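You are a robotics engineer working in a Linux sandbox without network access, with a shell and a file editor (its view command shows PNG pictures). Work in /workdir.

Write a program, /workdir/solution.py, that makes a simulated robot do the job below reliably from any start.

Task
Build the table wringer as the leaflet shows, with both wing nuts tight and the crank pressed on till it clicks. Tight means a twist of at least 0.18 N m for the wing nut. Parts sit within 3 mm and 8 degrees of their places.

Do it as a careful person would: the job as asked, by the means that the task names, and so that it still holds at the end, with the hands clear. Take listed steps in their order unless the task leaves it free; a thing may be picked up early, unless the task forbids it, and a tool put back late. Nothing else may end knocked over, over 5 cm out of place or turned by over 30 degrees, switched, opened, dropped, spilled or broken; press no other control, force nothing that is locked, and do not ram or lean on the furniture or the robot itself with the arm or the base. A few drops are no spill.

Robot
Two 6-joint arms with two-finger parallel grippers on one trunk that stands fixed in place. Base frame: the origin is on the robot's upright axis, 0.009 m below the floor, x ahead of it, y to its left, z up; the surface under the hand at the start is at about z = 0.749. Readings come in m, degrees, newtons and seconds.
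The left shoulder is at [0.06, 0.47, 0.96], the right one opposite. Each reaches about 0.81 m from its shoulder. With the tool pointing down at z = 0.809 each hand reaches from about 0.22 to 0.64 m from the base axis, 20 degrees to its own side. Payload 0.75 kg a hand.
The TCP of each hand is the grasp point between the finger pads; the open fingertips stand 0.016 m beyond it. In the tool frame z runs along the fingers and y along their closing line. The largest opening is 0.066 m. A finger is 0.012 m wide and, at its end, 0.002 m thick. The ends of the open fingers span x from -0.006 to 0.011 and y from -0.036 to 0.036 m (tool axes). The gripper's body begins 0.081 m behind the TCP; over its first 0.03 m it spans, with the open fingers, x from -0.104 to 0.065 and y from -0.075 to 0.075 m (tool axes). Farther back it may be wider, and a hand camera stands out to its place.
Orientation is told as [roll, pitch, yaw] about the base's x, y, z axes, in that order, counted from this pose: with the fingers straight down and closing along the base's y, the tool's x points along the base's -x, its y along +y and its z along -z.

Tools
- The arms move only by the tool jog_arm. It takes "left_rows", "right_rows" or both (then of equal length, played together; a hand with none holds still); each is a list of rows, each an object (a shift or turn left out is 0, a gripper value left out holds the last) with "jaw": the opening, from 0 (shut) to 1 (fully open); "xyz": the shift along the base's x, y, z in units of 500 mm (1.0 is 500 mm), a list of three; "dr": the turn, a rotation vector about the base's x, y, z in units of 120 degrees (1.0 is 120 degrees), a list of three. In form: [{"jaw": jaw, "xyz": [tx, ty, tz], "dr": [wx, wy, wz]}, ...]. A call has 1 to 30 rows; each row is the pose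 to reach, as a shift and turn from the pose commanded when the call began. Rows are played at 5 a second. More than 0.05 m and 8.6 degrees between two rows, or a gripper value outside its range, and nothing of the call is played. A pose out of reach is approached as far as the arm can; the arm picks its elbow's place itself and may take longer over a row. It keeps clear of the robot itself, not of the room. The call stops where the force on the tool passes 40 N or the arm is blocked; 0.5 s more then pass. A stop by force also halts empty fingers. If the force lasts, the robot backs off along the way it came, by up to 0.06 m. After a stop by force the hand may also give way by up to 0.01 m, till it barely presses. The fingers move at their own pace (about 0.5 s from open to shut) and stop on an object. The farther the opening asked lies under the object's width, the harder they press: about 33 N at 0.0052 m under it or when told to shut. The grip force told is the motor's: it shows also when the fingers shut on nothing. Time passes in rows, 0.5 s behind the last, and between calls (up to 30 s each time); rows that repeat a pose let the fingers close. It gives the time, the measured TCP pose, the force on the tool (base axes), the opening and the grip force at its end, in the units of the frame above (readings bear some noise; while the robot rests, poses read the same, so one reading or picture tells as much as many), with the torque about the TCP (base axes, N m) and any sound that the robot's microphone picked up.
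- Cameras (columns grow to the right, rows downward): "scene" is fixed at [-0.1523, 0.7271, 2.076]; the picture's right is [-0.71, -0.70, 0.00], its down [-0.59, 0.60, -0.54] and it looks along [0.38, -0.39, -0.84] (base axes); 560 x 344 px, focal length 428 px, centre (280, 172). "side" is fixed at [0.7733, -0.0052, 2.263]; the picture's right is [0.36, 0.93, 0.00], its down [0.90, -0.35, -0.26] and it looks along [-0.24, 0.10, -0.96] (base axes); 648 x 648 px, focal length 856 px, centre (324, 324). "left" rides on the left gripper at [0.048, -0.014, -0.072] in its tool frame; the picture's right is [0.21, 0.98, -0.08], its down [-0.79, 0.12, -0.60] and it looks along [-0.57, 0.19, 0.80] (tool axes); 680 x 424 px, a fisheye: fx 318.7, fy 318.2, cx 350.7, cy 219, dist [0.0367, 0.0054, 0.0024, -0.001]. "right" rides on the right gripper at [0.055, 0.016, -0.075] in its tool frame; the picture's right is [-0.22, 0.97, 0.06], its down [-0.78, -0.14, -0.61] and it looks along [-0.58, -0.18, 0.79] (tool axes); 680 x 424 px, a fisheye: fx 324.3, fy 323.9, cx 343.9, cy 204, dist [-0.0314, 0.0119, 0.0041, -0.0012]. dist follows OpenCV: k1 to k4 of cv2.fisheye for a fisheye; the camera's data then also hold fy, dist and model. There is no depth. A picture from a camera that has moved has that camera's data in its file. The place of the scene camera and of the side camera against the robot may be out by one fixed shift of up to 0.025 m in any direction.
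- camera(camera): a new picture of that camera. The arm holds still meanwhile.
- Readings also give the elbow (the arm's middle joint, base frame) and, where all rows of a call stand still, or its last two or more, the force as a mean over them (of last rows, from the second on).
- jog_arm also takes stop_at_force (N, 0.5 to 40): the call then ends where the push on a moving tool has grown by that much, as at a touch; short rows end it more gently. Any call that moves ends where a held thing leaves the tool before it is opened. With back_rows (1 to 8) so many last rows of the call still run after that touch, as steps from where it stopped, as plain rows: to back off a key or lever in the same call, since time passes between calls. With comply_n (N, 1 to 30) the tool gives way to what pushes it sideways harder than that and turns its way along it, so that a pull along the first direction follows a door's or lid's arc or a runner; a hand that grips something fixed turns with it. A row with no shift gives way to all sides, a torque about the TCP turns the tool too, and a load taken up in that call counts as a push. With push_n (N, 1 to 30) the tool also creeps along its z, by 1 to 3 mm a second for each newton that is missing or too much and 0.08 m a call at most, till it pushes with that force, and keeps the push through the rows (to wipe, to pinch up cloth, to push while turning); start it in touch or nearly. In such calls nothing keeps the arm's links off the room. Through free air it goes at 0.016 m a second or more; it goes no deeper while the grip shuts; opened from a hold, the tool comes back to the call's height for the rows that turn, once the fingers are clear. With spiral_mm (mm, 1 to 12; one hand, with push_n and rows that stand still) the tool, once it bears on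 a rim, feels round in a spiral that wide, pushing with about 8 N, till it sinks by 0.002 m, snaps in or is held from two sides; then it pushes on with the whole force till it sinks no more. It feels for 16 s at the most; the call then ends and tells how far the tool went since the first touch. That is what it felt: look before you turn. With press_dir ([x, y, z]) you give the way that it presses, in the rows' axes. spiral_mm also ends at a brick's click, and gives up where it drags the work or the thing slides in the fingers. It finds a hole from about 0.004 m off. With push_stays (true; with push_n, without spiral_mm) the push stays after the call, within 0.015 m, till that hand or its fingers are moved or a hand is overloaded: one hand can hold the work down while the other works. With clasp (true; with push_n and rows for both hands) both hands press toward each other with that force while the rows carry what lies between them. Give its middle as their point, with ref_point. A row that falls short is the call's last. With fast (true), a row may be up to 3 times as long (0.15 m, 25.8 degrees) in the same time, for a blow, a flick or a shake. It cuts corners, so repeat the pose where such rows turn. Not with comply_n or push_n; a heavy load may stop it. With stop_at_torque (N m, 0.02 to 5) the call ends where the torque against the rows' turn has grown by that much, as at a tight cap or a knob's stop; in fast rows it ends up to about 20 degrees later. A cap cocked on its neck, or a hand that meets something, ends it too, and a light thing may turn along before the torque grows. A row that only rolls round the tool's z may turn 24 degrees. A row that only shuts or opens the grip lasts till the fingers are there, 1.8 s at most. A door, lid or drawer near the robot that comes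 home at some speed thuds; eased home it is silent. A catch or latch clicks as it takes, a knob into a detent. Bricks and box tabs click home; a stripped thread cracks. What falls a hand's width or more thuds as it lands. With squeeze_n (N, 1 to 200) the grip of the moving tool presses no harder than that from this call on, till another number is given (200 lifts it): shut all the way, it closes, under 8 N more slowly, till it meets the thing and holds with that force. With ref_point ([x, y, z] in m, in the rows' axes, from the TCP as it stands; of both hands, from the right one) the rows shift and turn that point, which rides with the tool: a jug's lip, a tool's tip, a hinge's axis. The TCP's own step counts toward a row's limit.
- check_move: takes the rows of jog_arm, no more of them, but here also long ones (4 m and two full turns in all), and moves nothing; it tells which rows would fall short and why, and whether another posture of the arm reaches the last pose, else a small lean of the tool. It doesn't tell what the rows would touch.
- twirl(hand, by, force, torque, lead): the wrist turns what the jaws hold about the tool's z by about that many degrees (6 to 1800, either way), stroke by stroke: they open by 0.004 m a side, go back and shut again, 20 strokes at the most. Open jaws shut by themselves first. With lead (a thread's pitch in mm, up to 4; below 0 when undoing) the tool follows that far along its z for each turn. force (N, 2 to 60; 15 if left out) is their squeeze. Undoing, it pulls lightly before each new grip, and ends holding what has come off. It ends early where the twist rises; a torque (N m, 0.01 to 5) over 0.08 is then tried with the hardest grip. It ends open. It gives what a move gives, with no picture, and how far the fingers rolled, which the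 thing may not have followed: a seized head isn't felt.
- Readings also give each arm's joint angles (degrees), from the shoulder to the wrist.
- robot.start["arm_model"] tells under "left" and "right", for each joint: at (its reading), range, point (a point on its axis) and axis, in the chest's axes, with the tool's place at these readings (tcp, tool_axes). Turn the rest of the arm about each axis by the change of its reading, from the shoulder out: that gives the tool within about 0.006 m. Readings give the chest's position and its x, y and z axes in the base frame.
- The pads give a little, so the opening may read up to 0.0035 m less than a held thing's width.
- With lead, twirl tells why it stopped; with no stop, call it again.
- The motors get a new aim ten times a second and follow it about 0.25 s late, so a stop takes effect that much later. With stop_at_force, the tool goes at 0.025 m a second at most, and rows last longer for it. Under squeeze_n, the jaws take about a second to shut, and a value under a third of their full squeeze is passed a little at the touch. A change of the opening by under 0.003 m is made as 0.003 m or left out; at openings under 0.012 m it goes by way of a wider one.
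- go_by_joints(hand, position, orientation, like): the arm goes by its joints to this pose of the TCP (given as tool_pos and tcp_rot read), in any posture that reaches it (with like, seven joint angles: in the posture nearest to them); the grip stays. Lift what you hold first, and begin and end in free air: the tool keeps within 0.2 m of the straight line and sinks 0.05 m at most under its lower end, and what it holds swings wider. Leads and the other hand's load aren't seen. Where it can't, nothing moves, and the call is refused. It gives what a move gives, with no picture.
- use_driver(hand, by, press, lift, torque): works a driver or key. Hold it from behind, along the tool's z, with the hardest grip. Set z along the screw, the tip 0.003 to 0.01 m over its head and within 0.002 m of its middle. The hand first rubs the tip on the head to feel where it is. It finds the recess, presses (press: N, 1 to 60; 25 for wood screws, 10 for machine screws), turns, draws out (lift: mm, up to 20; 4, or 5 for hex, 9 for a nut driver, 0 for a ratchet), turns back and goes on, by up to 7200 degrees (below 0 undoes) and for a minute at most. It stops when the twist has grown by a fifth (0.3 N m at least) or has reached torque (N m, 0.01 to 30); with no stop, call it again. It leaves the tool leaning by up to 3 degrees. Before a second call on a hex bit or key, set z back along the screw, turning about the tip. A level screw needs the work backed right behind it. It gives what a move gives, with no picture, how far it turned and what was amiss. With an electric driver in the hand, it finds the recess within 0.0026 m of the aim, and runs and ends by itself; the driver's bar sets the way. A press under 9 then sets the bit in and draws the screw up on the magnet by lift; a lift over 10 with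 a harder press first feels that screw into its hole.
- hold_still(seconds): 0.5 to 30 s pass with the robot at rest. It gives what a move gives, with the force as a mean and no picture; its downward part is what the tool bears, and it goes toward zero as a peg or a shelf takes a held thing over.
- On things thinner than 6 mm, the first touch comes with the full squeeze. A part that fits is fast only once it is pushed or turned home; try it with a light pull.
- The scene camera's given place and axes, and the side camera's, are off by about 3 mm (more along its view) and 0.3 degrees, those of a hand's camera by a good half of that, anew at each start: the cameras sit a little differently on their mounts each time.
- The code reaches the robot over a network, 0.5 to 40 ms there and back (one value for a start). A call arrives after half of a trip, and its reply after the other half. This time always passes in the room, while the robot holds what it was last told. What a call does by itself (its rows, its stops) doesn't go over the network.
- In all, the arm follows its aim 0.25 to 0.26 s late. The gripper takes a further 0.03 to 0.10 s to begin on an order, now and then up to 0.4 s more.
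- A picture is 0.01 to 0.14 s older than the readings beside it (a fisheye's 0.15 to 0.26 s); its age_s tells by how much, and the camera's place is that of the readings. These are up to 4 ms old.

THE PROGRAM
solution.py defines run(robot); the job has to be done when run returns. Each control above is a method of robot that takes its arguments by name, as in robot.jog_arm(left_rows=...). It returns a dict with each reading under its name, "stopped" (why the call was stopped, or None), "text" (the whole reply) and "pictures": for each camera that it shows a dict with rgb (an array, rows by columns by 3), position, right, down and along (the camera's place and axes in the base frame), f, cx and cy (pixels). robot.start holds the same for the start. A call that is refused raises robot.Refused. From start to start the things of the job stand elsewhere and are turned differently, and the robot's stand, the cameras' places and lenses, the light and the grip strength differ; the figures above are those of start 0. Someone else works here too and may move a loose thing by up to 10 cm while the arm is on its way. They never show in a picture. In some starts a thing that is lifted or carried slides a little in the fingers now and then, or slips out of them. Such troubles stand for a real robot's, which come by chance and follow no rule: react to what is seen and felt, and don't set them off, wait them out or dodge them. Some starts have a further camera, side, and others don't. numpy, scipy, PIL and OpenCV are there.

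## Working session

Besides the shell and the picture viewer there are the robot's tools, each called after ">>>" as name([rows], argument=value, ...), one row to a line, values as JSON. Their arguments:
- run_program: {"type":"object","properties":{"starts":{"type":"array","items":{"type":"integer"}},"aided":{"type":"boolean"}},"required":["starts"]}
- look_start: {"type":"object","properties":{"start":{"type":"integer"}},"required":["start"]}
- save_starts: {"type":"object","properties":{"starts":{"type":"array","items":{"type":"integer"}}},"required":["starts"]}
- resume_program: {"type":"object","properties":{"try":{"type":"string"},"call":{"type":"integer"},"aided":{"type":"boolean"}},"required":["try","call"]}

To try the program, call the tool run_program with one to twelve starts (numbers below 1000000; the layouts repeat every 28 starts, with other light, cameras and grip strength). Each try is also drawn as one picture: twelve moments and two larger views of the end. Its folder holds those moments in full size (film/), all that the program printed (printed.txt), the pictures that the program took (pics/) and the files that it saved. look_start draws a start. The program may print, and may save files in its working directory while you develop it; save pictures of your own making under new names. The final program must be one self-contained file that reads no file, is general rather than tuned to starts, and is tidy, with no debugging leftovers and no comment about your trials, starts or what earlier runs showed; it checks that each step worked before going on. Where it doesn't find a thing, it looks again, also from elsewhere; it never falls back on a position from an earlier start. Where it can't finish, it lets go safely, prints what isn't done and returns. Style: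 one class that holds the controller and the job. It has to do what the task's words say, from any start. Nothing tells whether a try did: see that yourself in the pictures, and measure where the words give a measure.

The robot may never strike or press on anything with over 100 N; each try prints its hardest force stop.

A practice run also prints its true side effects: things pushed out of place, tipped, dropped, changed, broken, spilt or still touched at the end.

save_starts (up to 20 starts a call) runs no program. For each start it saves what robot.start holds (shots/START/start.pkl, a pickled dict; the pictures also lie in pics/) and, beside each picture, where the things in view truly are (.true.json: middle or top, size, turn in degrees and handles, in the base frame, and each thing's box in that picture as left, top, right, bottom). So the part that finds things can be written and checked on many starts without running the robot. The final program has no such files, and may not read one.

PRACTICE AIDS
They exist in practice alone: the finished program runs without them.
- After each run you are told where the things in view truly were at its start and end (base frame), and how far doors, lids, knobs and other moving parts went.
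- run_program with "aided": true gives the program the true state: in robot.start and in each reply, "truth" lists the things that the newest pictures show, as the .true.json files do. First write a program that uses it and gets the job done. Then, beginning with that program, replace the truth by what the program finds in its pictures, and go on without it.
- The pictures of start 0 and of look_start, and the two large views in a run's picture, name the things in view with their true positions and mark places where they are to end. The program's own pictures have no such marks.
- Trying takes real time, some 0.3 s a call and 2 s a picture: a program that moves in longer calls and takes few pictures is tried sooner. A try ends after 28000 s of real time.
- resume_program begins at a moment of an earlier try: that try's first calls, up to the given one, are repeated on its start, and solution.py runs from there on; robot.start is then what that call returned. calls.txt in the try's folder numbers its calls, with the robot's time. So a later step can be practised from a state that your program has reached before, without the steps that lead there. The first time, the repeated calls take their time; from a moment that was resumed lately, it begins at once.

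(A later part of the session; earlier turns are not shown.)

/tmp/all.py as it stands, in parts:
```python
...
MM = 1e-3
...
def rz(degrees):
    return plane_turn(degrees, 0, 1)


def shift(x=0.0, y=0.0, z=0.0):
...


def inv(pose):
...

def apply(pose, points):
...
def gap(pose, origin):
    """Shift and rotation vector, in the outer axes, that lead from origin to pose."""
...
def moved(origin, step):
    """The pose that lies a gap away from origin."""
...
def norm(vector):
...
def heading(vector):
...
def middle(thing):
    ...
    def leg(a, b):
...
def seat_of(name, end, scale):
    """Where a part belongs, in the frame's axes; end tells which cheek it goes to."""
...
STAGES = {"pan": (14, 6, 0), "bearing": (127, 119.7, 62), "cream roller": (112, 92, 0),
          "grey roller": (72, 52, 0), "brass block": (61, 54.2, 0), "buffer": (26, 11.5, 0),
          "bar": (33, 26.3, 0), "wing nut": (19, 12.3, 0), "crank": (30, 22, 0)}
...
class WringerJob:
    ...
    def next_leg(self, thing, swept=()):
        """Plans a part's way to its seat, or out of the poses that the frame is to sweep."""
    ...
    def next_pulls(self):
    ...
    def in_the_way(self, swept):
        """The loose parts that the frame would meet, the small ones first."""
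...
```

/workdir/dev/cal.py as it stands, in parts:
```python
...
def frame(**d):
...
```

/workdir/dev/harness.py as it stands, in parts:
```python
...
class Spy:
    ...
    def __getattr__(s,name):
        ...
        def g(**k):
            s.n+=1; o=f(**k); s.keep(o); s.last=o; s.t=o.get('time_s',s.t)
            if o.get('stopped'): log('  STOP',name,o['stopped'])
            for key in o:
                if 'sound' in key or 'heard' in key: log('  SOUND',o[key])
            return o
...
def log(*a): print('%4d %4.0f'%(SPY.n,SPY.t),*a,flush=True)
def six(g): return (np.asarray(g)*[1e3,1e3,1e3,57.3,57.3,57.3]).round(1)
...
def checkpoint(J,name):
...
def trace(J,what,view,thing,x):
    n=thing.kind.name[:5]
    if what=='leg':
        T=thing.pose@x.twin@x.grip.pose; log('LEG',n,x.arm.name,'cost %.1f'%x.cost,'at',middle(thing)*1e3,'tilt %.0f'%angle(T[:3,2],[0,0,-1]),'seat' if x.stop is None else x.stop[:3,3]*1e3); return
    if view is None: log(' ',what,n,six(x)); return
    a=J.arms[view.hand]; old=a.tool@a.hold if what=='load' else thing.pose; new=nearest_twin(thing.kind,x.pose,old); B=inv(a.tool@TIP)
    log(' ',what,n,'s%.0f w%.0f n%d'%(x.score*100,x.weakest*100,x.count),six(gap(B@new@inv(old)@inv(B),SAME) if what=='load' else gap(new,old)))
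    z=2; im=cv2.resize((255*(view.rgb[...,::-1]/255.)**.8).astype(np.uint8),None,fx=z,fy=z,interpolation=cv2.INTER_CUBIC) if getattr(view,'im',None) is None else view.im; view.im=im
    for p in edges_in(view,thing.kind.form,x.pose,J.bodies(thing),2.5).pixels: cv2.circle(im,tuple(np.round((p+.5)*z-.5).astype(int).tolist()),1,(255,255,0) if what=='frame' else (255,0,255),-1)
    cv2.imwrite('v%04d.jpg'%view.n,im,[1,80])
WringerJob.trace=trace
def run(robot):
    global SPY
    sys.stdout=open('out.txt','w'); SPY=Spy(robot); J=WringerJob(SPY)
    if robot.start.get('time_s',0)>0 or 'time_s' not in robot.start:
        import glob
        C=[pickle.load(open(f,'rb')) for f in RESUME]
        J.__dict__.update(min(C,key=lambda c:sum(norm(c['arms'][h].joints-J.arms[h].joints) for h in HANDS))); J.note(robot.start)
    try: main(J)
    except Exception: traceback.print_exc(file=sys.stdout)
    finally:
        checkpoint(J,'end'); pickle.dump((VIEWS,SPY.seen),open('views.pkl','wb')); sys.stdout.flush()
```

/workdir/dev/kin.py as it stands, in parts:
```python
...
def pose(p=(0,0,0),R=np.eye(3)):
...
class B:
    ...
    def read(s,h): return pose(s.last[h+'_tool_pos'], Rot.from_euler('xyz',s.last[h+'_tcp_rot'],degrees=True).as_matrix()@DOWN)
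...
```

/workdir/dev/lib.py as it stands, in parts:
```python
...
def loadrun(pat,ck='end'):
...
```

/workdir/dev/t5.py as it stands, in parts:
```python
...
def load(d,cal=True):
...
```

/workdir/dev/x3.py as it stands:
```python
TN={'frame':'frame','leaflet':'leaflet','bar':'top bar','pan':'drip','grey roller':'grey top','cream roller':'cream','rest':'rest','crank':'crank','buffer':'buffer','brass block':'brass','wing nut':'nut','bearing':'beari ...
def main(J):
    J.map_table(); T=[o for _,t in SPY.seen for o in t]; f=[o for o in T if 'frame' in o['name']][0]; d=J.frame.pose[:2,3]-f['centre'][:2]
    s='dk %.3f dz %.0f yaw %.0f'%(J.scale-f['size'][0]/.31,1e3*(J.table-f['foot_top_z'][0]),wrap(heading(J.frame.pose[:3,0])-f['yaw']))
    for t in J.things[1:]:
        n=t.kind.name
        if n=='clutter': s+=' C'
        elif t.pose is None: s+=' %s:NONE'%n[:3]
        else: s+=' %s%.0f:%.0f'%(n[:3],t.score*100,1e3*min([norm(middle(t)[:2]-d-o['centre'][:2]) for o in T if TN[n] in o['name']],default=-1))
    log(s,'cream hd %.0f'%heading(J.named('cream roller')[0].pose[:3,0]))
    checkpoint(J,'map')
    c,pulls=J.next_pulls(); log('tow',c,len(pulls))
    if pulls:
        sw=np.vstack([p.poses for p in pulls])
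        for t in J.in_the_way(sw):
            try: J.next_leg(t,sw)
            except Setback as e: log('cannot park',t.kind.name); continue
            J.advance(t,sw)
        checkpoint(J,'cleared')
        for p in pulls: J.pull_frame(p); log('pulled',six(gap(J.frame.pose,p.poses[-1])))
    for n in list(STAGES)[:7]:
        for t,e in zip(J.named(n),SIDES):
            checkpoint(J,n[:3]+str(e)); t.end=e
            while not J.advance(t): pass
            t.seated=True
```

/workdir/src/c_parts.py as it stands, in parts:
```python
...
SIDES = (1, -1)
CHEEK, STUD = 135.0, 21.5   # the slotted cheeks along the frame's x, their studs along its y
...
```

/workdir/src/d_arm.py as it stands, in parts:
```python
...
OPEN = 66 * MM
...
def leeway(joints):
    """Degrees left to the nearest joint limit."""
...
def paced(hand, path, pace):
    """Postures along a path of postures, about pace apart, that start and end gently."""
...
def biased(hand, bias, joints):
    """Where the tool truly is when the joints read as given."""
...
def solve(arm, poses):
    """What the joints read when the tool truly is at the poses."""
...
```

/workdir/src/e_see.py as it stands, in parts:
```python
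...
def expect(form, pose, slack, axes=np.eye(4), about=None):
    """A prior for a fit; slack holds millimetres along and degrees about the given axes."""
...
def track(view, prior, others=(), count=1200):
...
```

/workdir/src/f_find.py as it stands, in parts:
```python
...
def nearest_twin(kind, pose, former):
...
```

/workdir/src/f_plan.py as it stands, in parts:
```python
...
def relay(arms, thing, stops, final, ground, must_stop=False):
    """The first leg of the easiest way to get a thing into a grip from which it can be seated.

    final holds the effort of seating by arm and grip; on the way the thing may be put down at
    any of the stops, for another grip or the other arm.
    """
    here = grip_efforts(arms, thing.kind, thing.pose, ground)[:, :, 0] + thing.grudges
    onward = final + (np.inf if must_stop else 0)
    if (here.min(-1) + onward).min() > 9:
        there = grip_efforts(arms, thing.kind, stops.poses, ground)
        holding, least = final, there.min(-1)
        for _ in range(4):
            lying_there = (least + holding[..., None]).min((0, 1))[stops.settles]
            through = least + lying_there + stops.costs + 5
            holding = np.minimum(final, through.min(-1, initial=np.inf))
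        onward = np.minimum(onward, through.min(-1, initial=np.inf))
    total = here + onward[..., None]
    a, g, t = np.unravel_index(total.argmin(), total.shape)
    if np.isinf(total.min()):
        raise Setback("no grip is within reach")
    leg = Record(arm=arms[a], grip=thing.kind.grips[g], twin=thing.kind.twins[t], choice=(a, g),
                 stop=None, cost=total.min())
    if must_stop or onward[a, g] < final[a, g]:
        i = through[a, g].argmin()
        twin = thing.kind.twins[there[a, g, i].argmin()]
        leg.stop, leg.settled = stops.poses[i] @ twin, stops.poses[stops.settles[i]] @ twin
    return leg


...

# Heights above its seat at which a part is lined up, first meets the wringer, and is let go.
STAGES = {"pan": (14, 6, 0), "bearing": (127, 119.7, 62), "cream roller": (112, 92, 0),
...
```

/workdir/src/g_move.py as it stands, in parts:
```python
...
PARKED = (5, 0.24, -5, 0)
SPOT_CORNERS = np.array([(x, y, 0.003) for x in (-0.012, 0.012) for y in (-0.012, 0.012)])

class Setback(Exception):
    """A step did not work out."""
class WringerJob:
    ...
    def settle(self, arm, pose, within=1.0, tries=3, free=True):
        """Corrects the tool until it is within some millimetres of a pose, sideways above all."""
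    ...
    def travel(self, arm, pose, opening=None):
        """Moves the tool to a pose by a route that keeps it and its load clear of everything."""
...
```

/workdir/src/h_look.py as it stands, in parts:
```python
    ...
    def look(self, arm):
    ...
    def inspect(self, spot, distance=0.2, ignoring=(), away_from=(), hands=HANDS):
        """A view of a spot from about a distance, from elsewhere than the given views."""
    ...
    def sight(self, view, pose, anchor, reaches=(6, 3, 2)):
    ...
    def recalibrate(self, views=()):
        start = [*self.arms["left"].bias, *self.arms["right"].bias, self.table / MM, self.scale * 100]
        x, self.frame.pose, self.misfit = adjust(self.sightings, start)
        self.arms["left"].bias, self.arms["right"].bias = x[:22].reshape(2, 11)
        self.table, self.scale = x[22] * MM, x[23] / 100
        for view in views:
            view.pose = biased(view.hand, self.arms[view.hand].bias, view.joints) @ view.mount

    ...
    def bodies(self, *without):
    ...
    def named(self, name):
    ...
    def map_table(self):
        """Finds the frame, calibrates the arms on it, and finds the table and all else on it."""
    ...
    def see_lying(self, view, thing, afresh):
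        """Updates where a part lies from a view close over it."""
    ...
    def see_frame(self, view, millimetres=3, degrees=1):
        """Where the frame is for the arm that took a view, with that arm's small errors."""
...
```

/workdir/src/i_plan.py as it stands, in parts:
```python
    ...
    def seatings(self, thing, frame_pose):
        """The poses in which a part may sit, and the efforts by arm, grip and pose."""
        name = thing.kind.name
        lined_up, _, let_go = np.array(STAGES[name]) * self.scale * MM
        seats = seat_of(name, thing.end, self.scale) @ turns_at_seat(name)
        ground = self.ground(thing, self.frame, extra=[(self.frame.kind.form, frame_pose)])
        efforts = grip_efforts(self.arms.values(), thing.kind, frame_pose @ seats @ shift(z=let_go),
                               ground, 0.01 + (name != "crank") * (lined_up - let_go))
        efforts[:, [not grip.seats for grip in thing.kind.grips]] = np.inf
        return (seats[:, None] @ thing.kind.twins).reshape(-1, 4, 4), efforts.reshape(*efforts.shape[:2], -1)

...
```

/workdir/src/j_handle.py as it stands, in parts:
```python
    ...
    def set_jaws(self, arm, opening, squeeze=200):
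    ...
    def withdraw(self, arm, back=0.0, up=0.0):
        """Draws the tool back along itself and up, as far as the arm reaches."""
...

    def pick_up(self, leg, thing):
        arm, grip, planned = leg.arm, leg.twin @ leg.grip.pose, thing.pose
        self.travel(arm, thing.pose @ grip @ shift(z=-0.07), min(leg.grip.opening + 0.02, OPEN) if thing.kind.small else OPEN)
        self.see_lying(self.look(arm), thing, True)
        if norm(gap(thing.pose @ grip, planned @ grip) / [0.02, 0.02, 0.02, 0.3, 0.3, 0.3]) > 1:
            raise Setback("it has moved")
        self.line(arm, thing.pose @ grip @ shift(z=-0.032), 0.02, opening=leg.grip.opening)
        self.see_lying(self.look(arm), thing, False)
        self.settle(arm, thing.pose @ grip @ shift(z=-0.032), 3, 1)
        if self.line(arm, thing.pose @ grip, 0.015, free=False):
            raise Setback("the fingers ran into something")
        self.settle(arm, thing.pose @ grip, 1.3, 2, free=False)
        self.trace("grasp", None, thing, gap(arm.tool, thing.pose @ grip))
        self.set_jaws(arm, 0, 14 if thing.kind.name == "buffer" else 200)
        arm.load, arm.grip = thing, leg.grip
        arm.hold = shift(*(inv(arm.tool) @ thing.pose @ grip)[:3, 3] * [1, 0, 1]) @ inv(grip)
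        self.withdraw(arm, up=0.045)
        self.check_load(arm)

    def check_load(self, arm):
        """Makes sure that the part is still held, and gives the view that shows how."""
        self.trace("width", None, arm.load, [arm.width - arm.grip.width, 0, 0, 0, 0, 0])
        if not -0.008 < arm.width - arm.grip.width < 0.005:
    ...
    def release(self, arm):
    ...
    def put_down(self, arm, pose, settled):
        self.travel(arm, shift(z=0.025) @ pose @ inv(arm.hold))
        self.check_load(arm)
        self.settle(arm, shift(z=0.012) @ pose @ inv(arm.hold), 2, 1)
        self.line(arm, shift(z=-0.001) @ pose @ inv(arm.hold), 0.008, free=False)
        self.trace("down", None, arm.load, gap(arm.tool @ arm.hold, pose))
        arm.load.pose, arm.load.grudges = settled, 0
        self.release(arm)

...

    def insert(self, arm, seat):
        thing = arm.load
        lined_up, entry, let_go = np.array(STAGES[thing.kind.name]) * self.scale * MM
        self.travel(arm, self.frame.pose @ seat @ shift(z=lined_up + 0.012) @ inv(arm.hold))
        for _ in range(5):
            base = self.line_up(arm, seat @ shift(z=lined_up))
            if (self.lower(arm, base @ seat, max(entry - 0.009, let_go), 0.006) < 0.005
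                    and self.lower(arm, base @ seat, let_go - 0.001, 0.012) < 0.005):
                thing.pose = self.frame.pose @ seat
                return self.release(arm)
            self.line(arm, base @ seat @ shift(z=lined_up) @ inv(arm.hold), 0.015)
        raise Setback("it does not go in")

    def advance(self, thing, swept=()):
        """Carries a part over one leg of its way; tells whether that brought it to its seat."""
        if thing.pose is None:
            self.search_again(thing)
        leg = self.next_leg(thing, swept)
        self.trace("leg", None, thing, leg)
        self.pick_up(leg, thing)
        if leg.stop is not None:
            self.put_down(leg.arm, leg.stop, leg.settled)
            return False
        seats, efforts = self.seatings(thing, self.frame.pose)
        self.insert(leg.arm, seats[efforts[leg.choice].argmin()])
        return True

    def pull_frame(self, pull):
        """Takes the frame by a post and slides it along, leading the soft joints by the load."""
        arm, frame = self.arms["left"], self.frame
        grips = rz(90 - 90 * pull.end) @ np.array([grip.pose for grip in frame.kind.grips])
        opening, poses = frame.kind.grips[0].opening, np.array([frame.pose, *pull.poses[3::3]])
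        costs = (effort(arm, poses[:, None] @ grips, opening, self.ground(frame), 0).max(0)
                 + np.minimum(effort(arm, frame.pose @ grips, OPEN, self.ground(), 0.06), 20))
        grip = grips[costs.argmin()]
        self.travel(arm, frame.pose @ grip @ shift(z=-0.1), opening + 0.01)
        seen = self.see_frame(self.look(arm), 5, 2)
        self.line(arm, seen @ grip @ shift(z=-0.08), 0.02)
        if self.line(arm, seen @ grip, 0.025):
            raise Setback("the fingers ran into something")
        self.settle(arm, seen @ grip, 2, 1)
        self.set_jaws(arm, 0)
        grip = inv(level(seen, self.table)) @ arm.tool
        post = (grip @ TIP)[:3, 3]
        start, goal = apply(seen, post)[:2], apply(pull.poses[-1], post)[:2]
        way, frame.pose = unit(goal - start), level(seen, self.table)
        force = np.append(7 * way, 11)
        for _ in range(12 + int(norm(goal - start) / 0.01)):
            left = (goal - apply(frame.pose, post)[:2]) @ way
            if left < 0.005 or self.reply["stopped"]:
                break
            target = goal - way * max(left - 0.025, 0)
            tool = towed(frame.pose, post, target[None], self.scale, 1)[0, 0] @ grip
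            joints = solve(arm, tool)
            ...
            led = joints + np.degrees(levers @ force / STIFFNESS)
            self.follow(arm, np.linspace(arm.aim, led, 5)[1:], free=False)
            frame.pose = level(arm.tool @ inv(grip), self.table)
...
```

View /tmp/t.jpg

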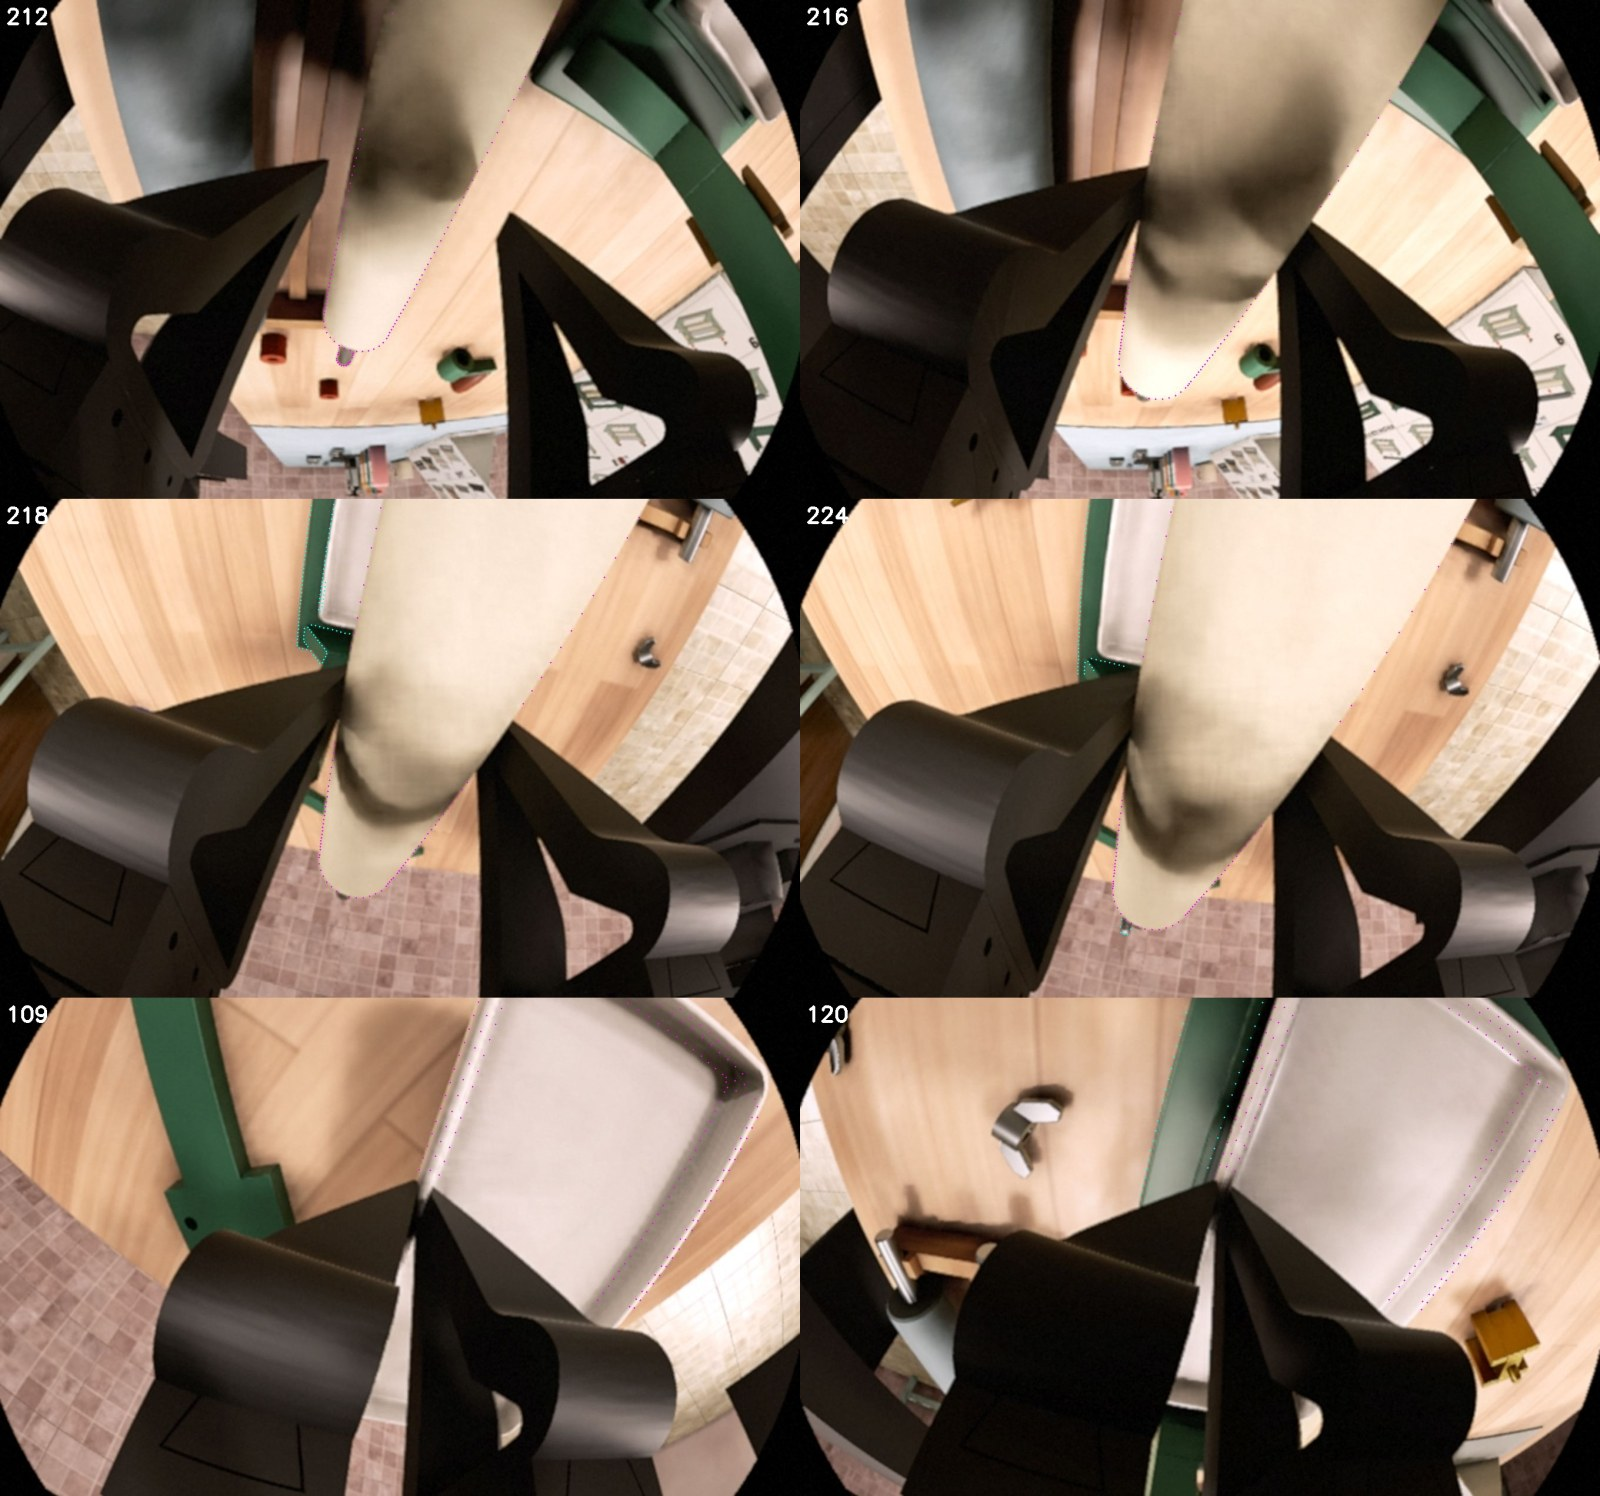

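```bash
cd /workdir/dev; cat > t20.py <<'E'
from lib import *
J,V,seen=loadrun('017_start35')
print(J.scale,J.table,J.frame.pose[:3,3],heading(J.frame.pose[:3,0]))
for n,T in seen:
    if n in(212,216,218,221,224,232,273,120):
        for o in T:
            if 'cream' in o['name'] or 'frame' in o['name'] or (n in(120,218) and 'pan' in o['name']): print(n,{k:v for k,v in o.items() if k not in('box','boxes')})
for v in V:
    if v.n in (218,221,224,232):
        T=biased('left',v.bias,v.joints); print(v.n,v.joints,T[:3,3],T[:3,2],T[:3,0]); P=T@v.hold; print('   ',P[:3,3],P[:3,0],heading(P[:3,0]))
E
python t20.py
```

```text
0.9330154910371605 0.7333309163323279 [0.49 0.18 0.73] 75.43048205171763
120 {'name': 'green wringer frame', 'centre': [0.492, 0.177, 0.829], 'size': [0.29, 0.127, 0.193], 'yaw': 75.0, 'tilt': 0, 'foot_top_z': [0.733, 0.925]}
120 {'name': 'white drip pan', 'centre': [0.492, 0.177, 0.762], 'size': [0.187, 0.084, 0.017], 'yaw': -105.0, 'tilt': 1, 'foot_top_z': [0.753, 0.772]}
120 {'name': 'cream drive roller', 'centre': [0.354, 0.014, 0.757], 'size': [0.037, 0.037, 0.314], 'yaw': -4.0, 'tilt': 90, 'foot_top_z': [0.735, 0.779]}
212 {'name': 'green wringer frame', 'centre': [0.492, 0.177, 0.829], 'size': [0.29, 0.127, 0.193], 'yaw': 75.0, 'tilt': 0, 'foot_top_z': [0.733, 0.925]}
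212 {'name': 'cream drive roller', 'centre': [0.354, 0.014, 0.757], 'size': [0.037, 0.037, 0.314], 'yaw': -4.0, 'tilt': 90, 'foot_top_z': [0.735, 0.779]}
216 {'name': 'green wringer frame', 'centre': [0.492, 0.177, 0.829], 'size': [0.29, 0.127, 0.193], 'yaw': 75.0, 'tilt': 0, 'foot_top_z': [0.733, 0.925]}
216 {'name': 'cream drive roller', 'centre': [0.352, 0.017, 0.79], 'size': [0.037, 0.037, 0.314], 'yaw': 1.0, 'tilt': 91, 'foot_top_z': [0.766, 0.815]}
218 {'name': 'green wringer frame', 'centre': [0.492, 0.177, 0.829], 'size': [0.29, 0.127, 0.193], 'yaw': 75.0, 'tilt': 0, 'foot_top_z': [0.733, 0.925]}
218 {'name': 'white drip pan', 'centre': [0.493, 0.18, 0.751], 'size': [0.187, 0.084, 0.017], 'yaw': -104.0, 'tilt': 2, 'foot_top_z': [0.74, 0.763]}
218 {'name': 'cream drive roller', 'centre': [0.47, 0.194, 0.929], 'size': [0.037, 0.037, 0.314], 'yaw': -18.0, 'tilt': 90, 'foot_top_z': [0.909, 0.95]}
221 {'name': 'green wringer frame', 'centre': [0.492, 0.177, 0.829], 'size': [0.29, 0.127, 0.193], 'yaw': 75.0, 'tilt': 0, 'foot_top_z': [0.733, 0.925]}
221 {'name': 'cream drive roller', 'centre': [0.467, 0.194, 0.906], 'size': [0.037, 0.037, 0.314], 'yaw': -15.0, 'tilt': 90, 'foot_top_z': [0.881, 0.932]}
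224 {'name': 'green wringer frame', 'centre': [0.492, 0.177, 0.829], 'size': [0.29, 0.127, 0.193], 'yaw': 75.0, 'tilt': 0, 'foot_top_z': [0.733, 0.925]}
224 {'name': 'cream drive roller', 'centre': [0.468, 0.197, 0.907], 'size': [0.037, 0.037, 0.314], 'yaw': -15.0, 'tilt': 90, 'foot_top_z': [0.881, 0.932]}
232 {'name': 'green wringer frame', 'centre': [0.495, 0.177, 0.831], 'size': [0.29, 0.127, 0.193], 'yaw': 75.0, 'tilt': 2, 'foot_top_z': [0.732, 0.929]}
232 {'name': 'cream drive roller', 'centre': [0.473, 0.195, 0.91], 'size': [0.037, 0.037, 0.314], 'yaw': -15.0, 'tilt': 90, 'foot_top_z': [0.884, 0.936]}
273 {'name': 'green wringer frame', 'centre': [0.494, 0.177, 0.83], 'size': [0.29, 0.127, 0.193], 'yaw': 75.0, 'tilt': 1, 'foot_top_z': [0.733, 0.927]}
273 {'name': 'cream drive roller', 'centre': [0.471, 0.198, 0.908], 'size': [0.037, 0.037, 0.314], 'yaw': -15.0, 'tilt': 90, 'foot_top_z': [0.884, 0.931]}
218 [ -40.53   33.68   65.77   12.84   85.65 -118.98] [0.46 0.19 0.93] [ 0.08  0.27 -0.96] [-0.25 -0.93 -0.28]
    [0.46 0.19 0.93] [ 0.25  0.97 -0.  ] 75.53594359166644
221 [ -40.76   35.52   69.24   12.9    81.6  -119.53] [0.46 0.19 0.9 ] [ 0.06  0.28 -0.96] [-0.26 -0.92 -0.28]
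    [0.46 0.19 0.9 ] [0.26 0.97 0.  ] 74.88300071854997
224 [ -39.42   33.65   71.78   10.43   78.51 -118.32] [0.46 0.19 0.9 ] [ 0.06  0.22 -0.97] [-0.26 -0.94 -0.23]
    [0.46 0.19 0.9 ] [0.25 0.97 0.  ] 75.79943876251752
232 [ -39.28   34.88   70.4    10.56   78.53 -117.81] [0.47 0.19 0.9 ] [ 0.06  0.22 -0.97] [-0.27 -0.94 -0.23]
    [0.46 0.19 0.9 ] [ 0.26  0.97 -0.  ] 74.93501506929678
```

```bash
cd /workdir; cat src/a_geom.py | sed -n 1,100p | grep -A6 -E "^def (gap|moved|nudge|angle|heading|wrap)"; grep -A14 -E "^def (lying|nearest_twin|unhidden|identify|find_large)" src/f_find.py
```

```text
def nudge(step):
    """Pose from six numbers: a shift and a rotation vector."""
    out = spin(step[3:])
    out[:3, 3] = step[:3]
    return out


def gap(pose, origin):
    """Shift and rotation vector, in the outer axes, that lead from origin to pose."""
    turn = Rotation.from_matrix(pose[:3, :3] @ origin[:3, :3].T).as_rotvec()
    return np.concatenate([pose[:3, 3] - origin[:3, 3], turn])


def moved(origin, step):
    """The pose that lies a gap away from origin."""
    out = spin(step[3:]) @ origin
    out[:3, 3] = origin[:3, 3] + step[:3]
    return out


--
def heading(vector):
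    return float(np.degrees(np.arctan2(vector[1], vector[0])))


def wrap(degrees, period=360.0):
    return (degrees + period / 2) % period - period / 2


def lying(kind, pose, millimetres, degrees):
    """A prior for a thing that lies about at a pose."""
    along = pose[:3, 0] if abs(pose[2, 0]) < 0.7 else pose[:3, 2]
    return expect(kind.form, pose, (millimetres, millimetres, *kind.wobble, degrees),
                  rz(heading(along)))


def nearest_twin(kind, pose, former):
    twins = pose @ kind.twins
    return twins[(twins[:, :3, :3] * former[:3, :3]).sum((1, 2)).argmax()]


def find_large(views, kind, lie, spots, yaws, others):
    """Poses among the spots in which a large thing shows by both its paints and its edges."""
    finds = []
    for guess in sweep(views, kind.form, lie, spots, yaws, 3):
        near = best_views(views, kind.form, guess.pose, others, 3)
        if near:
            pose = track(near[0], lying(kind, guess.pose, 10, 2.5), others).pose
            found = fit(near, lying(kind, pose, 10, 2.5), others, reaches=(10, 6, 4))
            finds.append(Record(kind=kind, pose=found.pose, score=guess.score + found.score))
    return finds


def marks_shown(view, kind, pose, others):
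    """How much of a thing's marks a view shows, and could show, as it lies and end for end."""
    pose, shown = fit([view], lying(kind, pose, 4, 1), others).pose, np.zeros((2, 2))
--
def unhidden(view, points, others):
    """Pixels of points, and one for each that the view shows, else zero."""
    back = inv(view.pose)
    seen = apply(back, points)
    pixels = project(view.lens, seen)
    shown = sample(view.clear, pixels) > 0.9
    bodies = [(form, back @ pose) for form, pose in others]
    shown[shown] = cast_all(bodies, unit(seen[shown]))[0] > norm(seen[shown])
    return pixels, shown.astype(np.float32)


def busy_spots(views, spots, plot, others):
    """The spots of a grid that show edges running all ways, as small parts do; plainest first."""
    total, weights = 0.0, 0.02
    for view in views:
--
def identify(view, kinds, lies, spot, others):
    """The small things that may lie near a spot of a close view, the likeliest first."""
    guesses, finds = resemblance(view, kinds, lies, spot, others), []
    if guesses and norm((middle(guesses[0]) - spot)[:2]) > 0.016:
        guesses = resemblance(view, kinds, lies, np.append(middle(guesses[0])[:2], spot[2]), others)
    for kind in kinds:
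        for guess in [guess for guess in guesses if guess.kind is kind][:2 + lies]:
            if guess.score > 0.4 * guesses[0].score:
                found = track(view, lying(kind, guess.pose, 2, 7), others, 300)
                finds.append(Record(kind=kind, pose=found.pose, score=found.score * guess.score ** 0.5))
    return sorted(finds, key=lambda found: -found.score)
```

```bash
cd /workdir; python - <<'E'
import re
def sub(f,a,b,n=1):
    s=open(f).read(); assert s.count(a)>=1,(f,a); open(f,'w').write(s.replace(a,b) if n==0 else s.replace(a,b,n))
open('dev/ed.py','w').write('''def sub(f,a,b,n=1):
    f='/workdir/'+(f if '/' in f else 'src/'+f+'.py'); s=open(f).read(); assert s.count(a)>=1,(f,a); open(f,'w').write(s.replace(a,b) if n==0 else s.replace(a,b,n))
def redef(f,name,new):
    import re
    f='/workdir/'+(f if '/' in f else 'src/'+f+'.py'); s=open(f).read()
    m=re.search(r'^( *)def %s\\(.*?(?=\\n+\\1(?:def |class |# ---|[A-Za-z])|\\Z)'%name,s,re.S|re.M); assert m,name
    open(f,'w').write(s[:m.start()]+new.strip('\\n')+(s[m.end():] or '\\n'))
''')
import sys; sys.path.insert(0,'dev')
from ed import *
sub('f_plan',"stops.poses[stops.settles[i]] @ twin","stops.poses[stops.settles[i]]")
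sub('f_plan','''# Heights above its seat''','''def short_of(name, seat, distance):
    """The pose in which a part has that far left to go to its seat, in the frame's axes."""
    return (shift(x=distance) if name == "crank" else shift(z=distance)) @ seat


def misfit(name, pose, place):
    """The gap from a place to a part's pose in the frame's axes, but for the turn that is free."""
    if name in ("pan", "bearing", "brass block", "bar"):
        return gap(pose, place)
    axis = 0 if "roller" in name else 2
    return np.append((pose - place)[:3, 3], np.cross(place[:3, axis], pose[:3, axis]))


# Heights above its seat''')
redef('g_move','line','''
    def line(self, arm, *poses, pace=0.03, **options):
        """Moves the tool straight from pose to pose."""
        rows = [arm.aim]
        for pose in poses:
            start = biased(arm.name, arm.bias, rows[-1])
            step = gap(pose, start)
            path = solve(arm, np.array([moved(start, t * step) for t in np.linspace(0, 1, 25)]))
            if leeway(path).min() < min(-4, leeway(path[0])):
                raise Setback("it is out of reach")
            rows.extend(paced(arm.name, path, pace))
        return self.follow(arm, rows[1:], **options)
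''')
sub('i_plan','frame_pose @ seats @ shift(z=let_go)','frame_pose @ short_of(name, seats, let_go)')
sub('h_look','x, self.frame.pose, self.misfit = adjust','x, self.frame.pose, self.residuals = adjust')
redef('j_handle','pick_up','''
    def pick_up(self, leg, thing):
        arm, grip, planned = leg.arm, leg.twin @ leg.grip.pose, thing.pose
        wide = min(leg.grip.opening + 0.02, OPEN) if thing.kind.small else OPEN
        self.travel(arm, thing.pose @ grip @ shift(z=-0.07), wide)
        self.see_lying(self.look(arm), thing, True)
        if norm(gap(thing.pose @ grip, planned @ grip) / [0.02, 0.02, 0.02, 0.3, 0.3, 0.3]) > 1:
            raise Setback("it has moved")
        self.line(arm, thing.pose @ grip @ shift(z=-0.032), pace=0.02, opening=leg.grip.opening)
        self.see_lying(self.look(arm), thing, False)
        self.settle(arm, thing.pose @ grip @ shift(z=-0.032), 3, 1)
        if self.line(arm, thing.pose @ grip, pace=0.015, free=False):
            raise Setback("the fingers ran into something")
        self.settle(arm, thing.pose @ grip, 1.3, 2, free=False)
        self.trace("grasp", None, thing, gap(arm.tool, thing.pose @ grip))
        self.set_jaws(arm, 0, 14 if thing.kind.name == "buffer" else 200)
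        arm.load, arm.grip = thing, leg.grip
        aside = (inv(arm.tool) @ thing.pose @ grip)[:3, 3] * [1, 0, 1]
        arm.hold = shift(*aside) @ inv(leg.grip.pose)
        self.withdraw(arm, up=0.045)
        self.check_load(arm)
''')
sub('j_handle','inv(arm.hold), 0.008, free','inv(arm.hold), pace=0.008, free')
redef('j_handle','line_up','''
    def line_up(self, arm, place):
        """Brings the load to a place given in the frame's axes; gives the frame's pose as seen."""
        kind = arm.load.kind
        for last in (False, False, True):
            base = self.see_frame(self.check_load(arm))
            error = misfit(kind.name, inv(base) @ arm.tool @ arm.hold, place)
            self.trace("lineup", None, arm.load, error)
            if last or norm(error * [1, 1, 0.35, 0.04, 0.04, kind.form.radius + 0.02]) < 2.5 * MM:
                return base
            self.settle(arm, base @ place @ inv(arm.hold), 1.5, 2)
''')
redef('j_handle','lower','''
    def lower(self, arm, base, seat, *heights, pace=0.006):
        """Lowers the load to some heights over its seat; tells by how much it fell short."""
        self.line(arm, *(base @ shift(z=z) @ seat @ inv(arm.hold) for z in heights), pace=pace, free=False)
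        error = gap(inv(base) @ arm.tool @ arm.hold, shift(z=heights[-1]) @ seat)
        self.trace("lower %.0f" % (heights[-1] * 1e3), None, arm.load, error)
        return error[2]
''')
redef('j_handle','insert','''
    def insert(self, arm, seat):
        """Lowers the load into the frame, trying a little to each side if it lands on top."""
        thing = arm.load
        lined_up, entry, let_go = np.array(STAGES[thing.kind.name]) * self.scale * MM
        self.travel(arm, self.frame.pose @ shift(z=lined_up + 0.012) @ seat @ inv(arm.hold))
        for aside in SIDESTEPS:
            aim = shift(*aside) @ seat
            base = self.line_up(arm, shift(z=lined_up) @ aim)
            if (self.lower(arm, base, aim, entry + 0.003, max(entry - 0.009, let_go)) < 0.005
                    and self.lower(arm, base, seat, let_go - 0.001, pace=0.012) < 0.006):
                if thing.kind.name == "pan":
                    self.line(arm, *base @ shift(*RUB.T) @ seat @ inv(arm.hold), pace=0.006, free=False)
                thing.pose = self.frame.pose @ seat
                return self.release(arm)
            self.line(arm, base @ shift(z=lined_up) @ seat @ inv(arm.hold), pace=0.015)
        raise Setback("it does not go in")

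    def seat_error(self, thing, views=()):
        """How far a part is seen to lie from its seat; None if it is not seen near there."""
        kind, views = thing.kind, list(views)
        seat, lies = seat_of(kind.name, thing.end, self.scale), inv(self.frame.pose) @ thing.pose
        for i in range(len(views) + 2):
            if i == len(views):
                views.append(self.inspect(middle(thing), 0.11 + kind.form.radius, [thing], views, ["left"]))
            base = self.see_frame(views[i])
            prior = expect(kind.form, base @ lies, (2.5, 1.5, 2.5, 1.5, 1.5, 1.5), base)
            found = track(views[i], prior, self.bodies(thing), 600)
            self.trace("seated", views[i], thing, found)
            if found.score > 0.22 and found.count > 40:
                self.trace("SEAT", None, thing, misfit(kind.name, inv(base) @ nearest_twin(kind, found.pose, base @ seat), seat))
                return misfit(kind.name, inv(base) @ nearest_twin(kind, found.pose, base @ seat), seat)
        return None
''')
sub('j_handle','''argmin()])
        return True''','''argmin()])
        self.seat_error(thing)
        return True''')
sub('j_handle','shift(z=-0.08), 0.02)','shift(z=-0.08), pace=0.02)')
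sub('j_handle','seen @ grip, 0.025)','seen @ grip, pace=0.025)')
sub('j_handle','force = np.append(7 * way, 11)','force, stops = np.append(7 * way, 11), 0')
sub('j_handle','left < 0.005 or self.reply["stopped"]','left < 0.005 or stops > 3')
sub('j_handle','            self.follow(arm, np.linspace(arm.aim, led, 5)[1:], free=False)','''            count = 4 + int(np.abs(led - arm.aim).max() / 2)
            stops += bool(self.follow(arm, np.linspace(arm.aim, led, count)[1:], free=False))''')
open('src/j_handle.py','a').write('''
    def draw_frame_near(self):
        """Slides the frame to where the left hand can work on it upright, clearing its way first."""
        stuck = []
        for _ in range(14):
            pulls = self.next_pulls()[1]
            if not pulls:
                break
            swept = np.vstack([pull.poses for pull in pulls])
            for thing in self.in_the_way(swept):
                try:
                    self.next_leg(thing, swept)
                except Setback:
                    continue
                self.advance(thing, swept)
            self.pull_frame(pulls[0])
            self.trace("pulled", None, self.frame, gap(self.frame.pose, pulls[0].poses[-1]))

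    def study_frame(self):
        """Looks at the frame from all round, to calibrate the left arm where it will work."""
        views, anchor = [], self.frame.pose.copy()
        for end in 3 * SIDES:
            spot = apply(anchor, np.array([end * CHEEK, 0, 130]) * self.scale * MM)
            views.append(self.inspect(spot, 0.2, [self.frame], views[-2::-2], ["left"]))
            self.sightings += self.sight(views[-1], self.see_frame(views[-1], 5, 2), anchor)
        self.recalibrate()
''')
sub('g_move','''SPOT_CORNERS =''','''SIDESTEPS = MM * np.array([(0, 0), (0, 0), (1, 0), (-1, 0), (0, 1), (0, -1), (2, 0), (-2, 0)])
RUB = MM * np.array([(5, 0, -2), (-5, 0, -2), (0, 4, -2), (0, -4, -2), (4, 0, -2), (-4, 0, -2), (0, 0, -1)])
SPOT_CORNERS =''')
sub('dev/harness.py',"""            for key in o:
                if 'sound' in key or 'heard' in key: log('  SOUND',o[key])""","""            for l in o.get('text','').split('\\n'):
                if any(w in l for w in('sound','hear','click','thud','crack','microph')) or (name=='twirl' or 'push_n' in k) and not l.startswith(('left_','right_','chest','time')): log('  TEXT',l)""")
sub('dev/harness.py',"def run(robot):","""_follow=WringerJob.follow; MOVES=open('moves.txt','w')
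def follow(J,arm,path,*a,**k):
    q=arm.joints; r=_follow(J,arm,path,*a,**k); T=biased(arm.name,arm.bias,path[-1]); B=inv(rz(path[-1][0]))
    print(SPY.n,sys._getframe(1).f_code.co_name,sys._getframe(2).f_code.co_name,len(path),'dq',path[-1]-q,'eq',arm.joints-path[-1],'err',six(gap(B@arm.tool,B@T)),'sag',arm.sag,file=MOVES,flush=True); return r
WringerJob.follow=follow
TN={'frame':'frame','leaflet':'leaflet','bar':'top bar','pan':'drip','grey roller':'grey top','cream roller':'cream','rest':'rest','crank':'crank','buffer':'buffer','brass block':'brass','wing nut':'nut','bearing':'bearing'}
def true_rel(J,t):
    T=[o for _,x in SPY.seen for o in x]
    if not T: return ''
    f=[o for o in T if 'frame' in o['name']][-1]; F=shift(*f['centre'][:2],f['foot_top_z'][0])@rz(heading(J.frame.pose[:3,0])); S=seat_of(t.kind.name,t.end,J.scale); c=apply(S,t.kind.form.centre)
    O=[o for o in SPY.now if TN[t.kind.name] in o['name']]
    if not O: return 'unseen'
    o=min(O,key=lambda o:norm(apply(inv(F),np.array(o['centre']))-c)); return '%s tilt %s yaw %s z %s'%((apply(inv(F),np.array(o['centre']))-c)*1e3,o['tilt'],o['yaw'],o['foot_top_z'])
def run(robot):""")
sub('dev/harness.py',"log(' ',what,n,six(x)); return","log(' ',what,n,six(x),true_rel(J,thing) if what=='SEAT' else ''); return")
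sub('dev/harness.py',"    if what=='leg':","    if what=='width': return\n    if what=='leg':")
sub('dev/harness.py',"if what=='load' else gap(new,old)))","if what=='load' else gap(new,old)),'dw %.1f'%((a.width-a.grip.width)*1e3) if what=='load' else '')")
open('dev/x3.py','w').write('''def main(J):
    J.map_table(); checkpoint(J,'map')
    J.draw_frame_near(); p=J.frame.pose; J.study_frame(); log('study',six(gap(J.frame.pose,p)),J.residuals)
    for n in list(STAGES)[:7]:
        for t,e in zip(J.named(n),SIDES):
            checkpoint(J,n[:3]+str(e)); t.end=e
            for i in range(8):
                try:
                    if J.advance(t): break
                except Setback as x:
                    log('SETBACK',x)
                    if any(a.load for a in J.arms.values()): raise
            t.seated=True
''')
E
dev/mk dev/harness.py dev/x3.py
```

```text
(no output)
```

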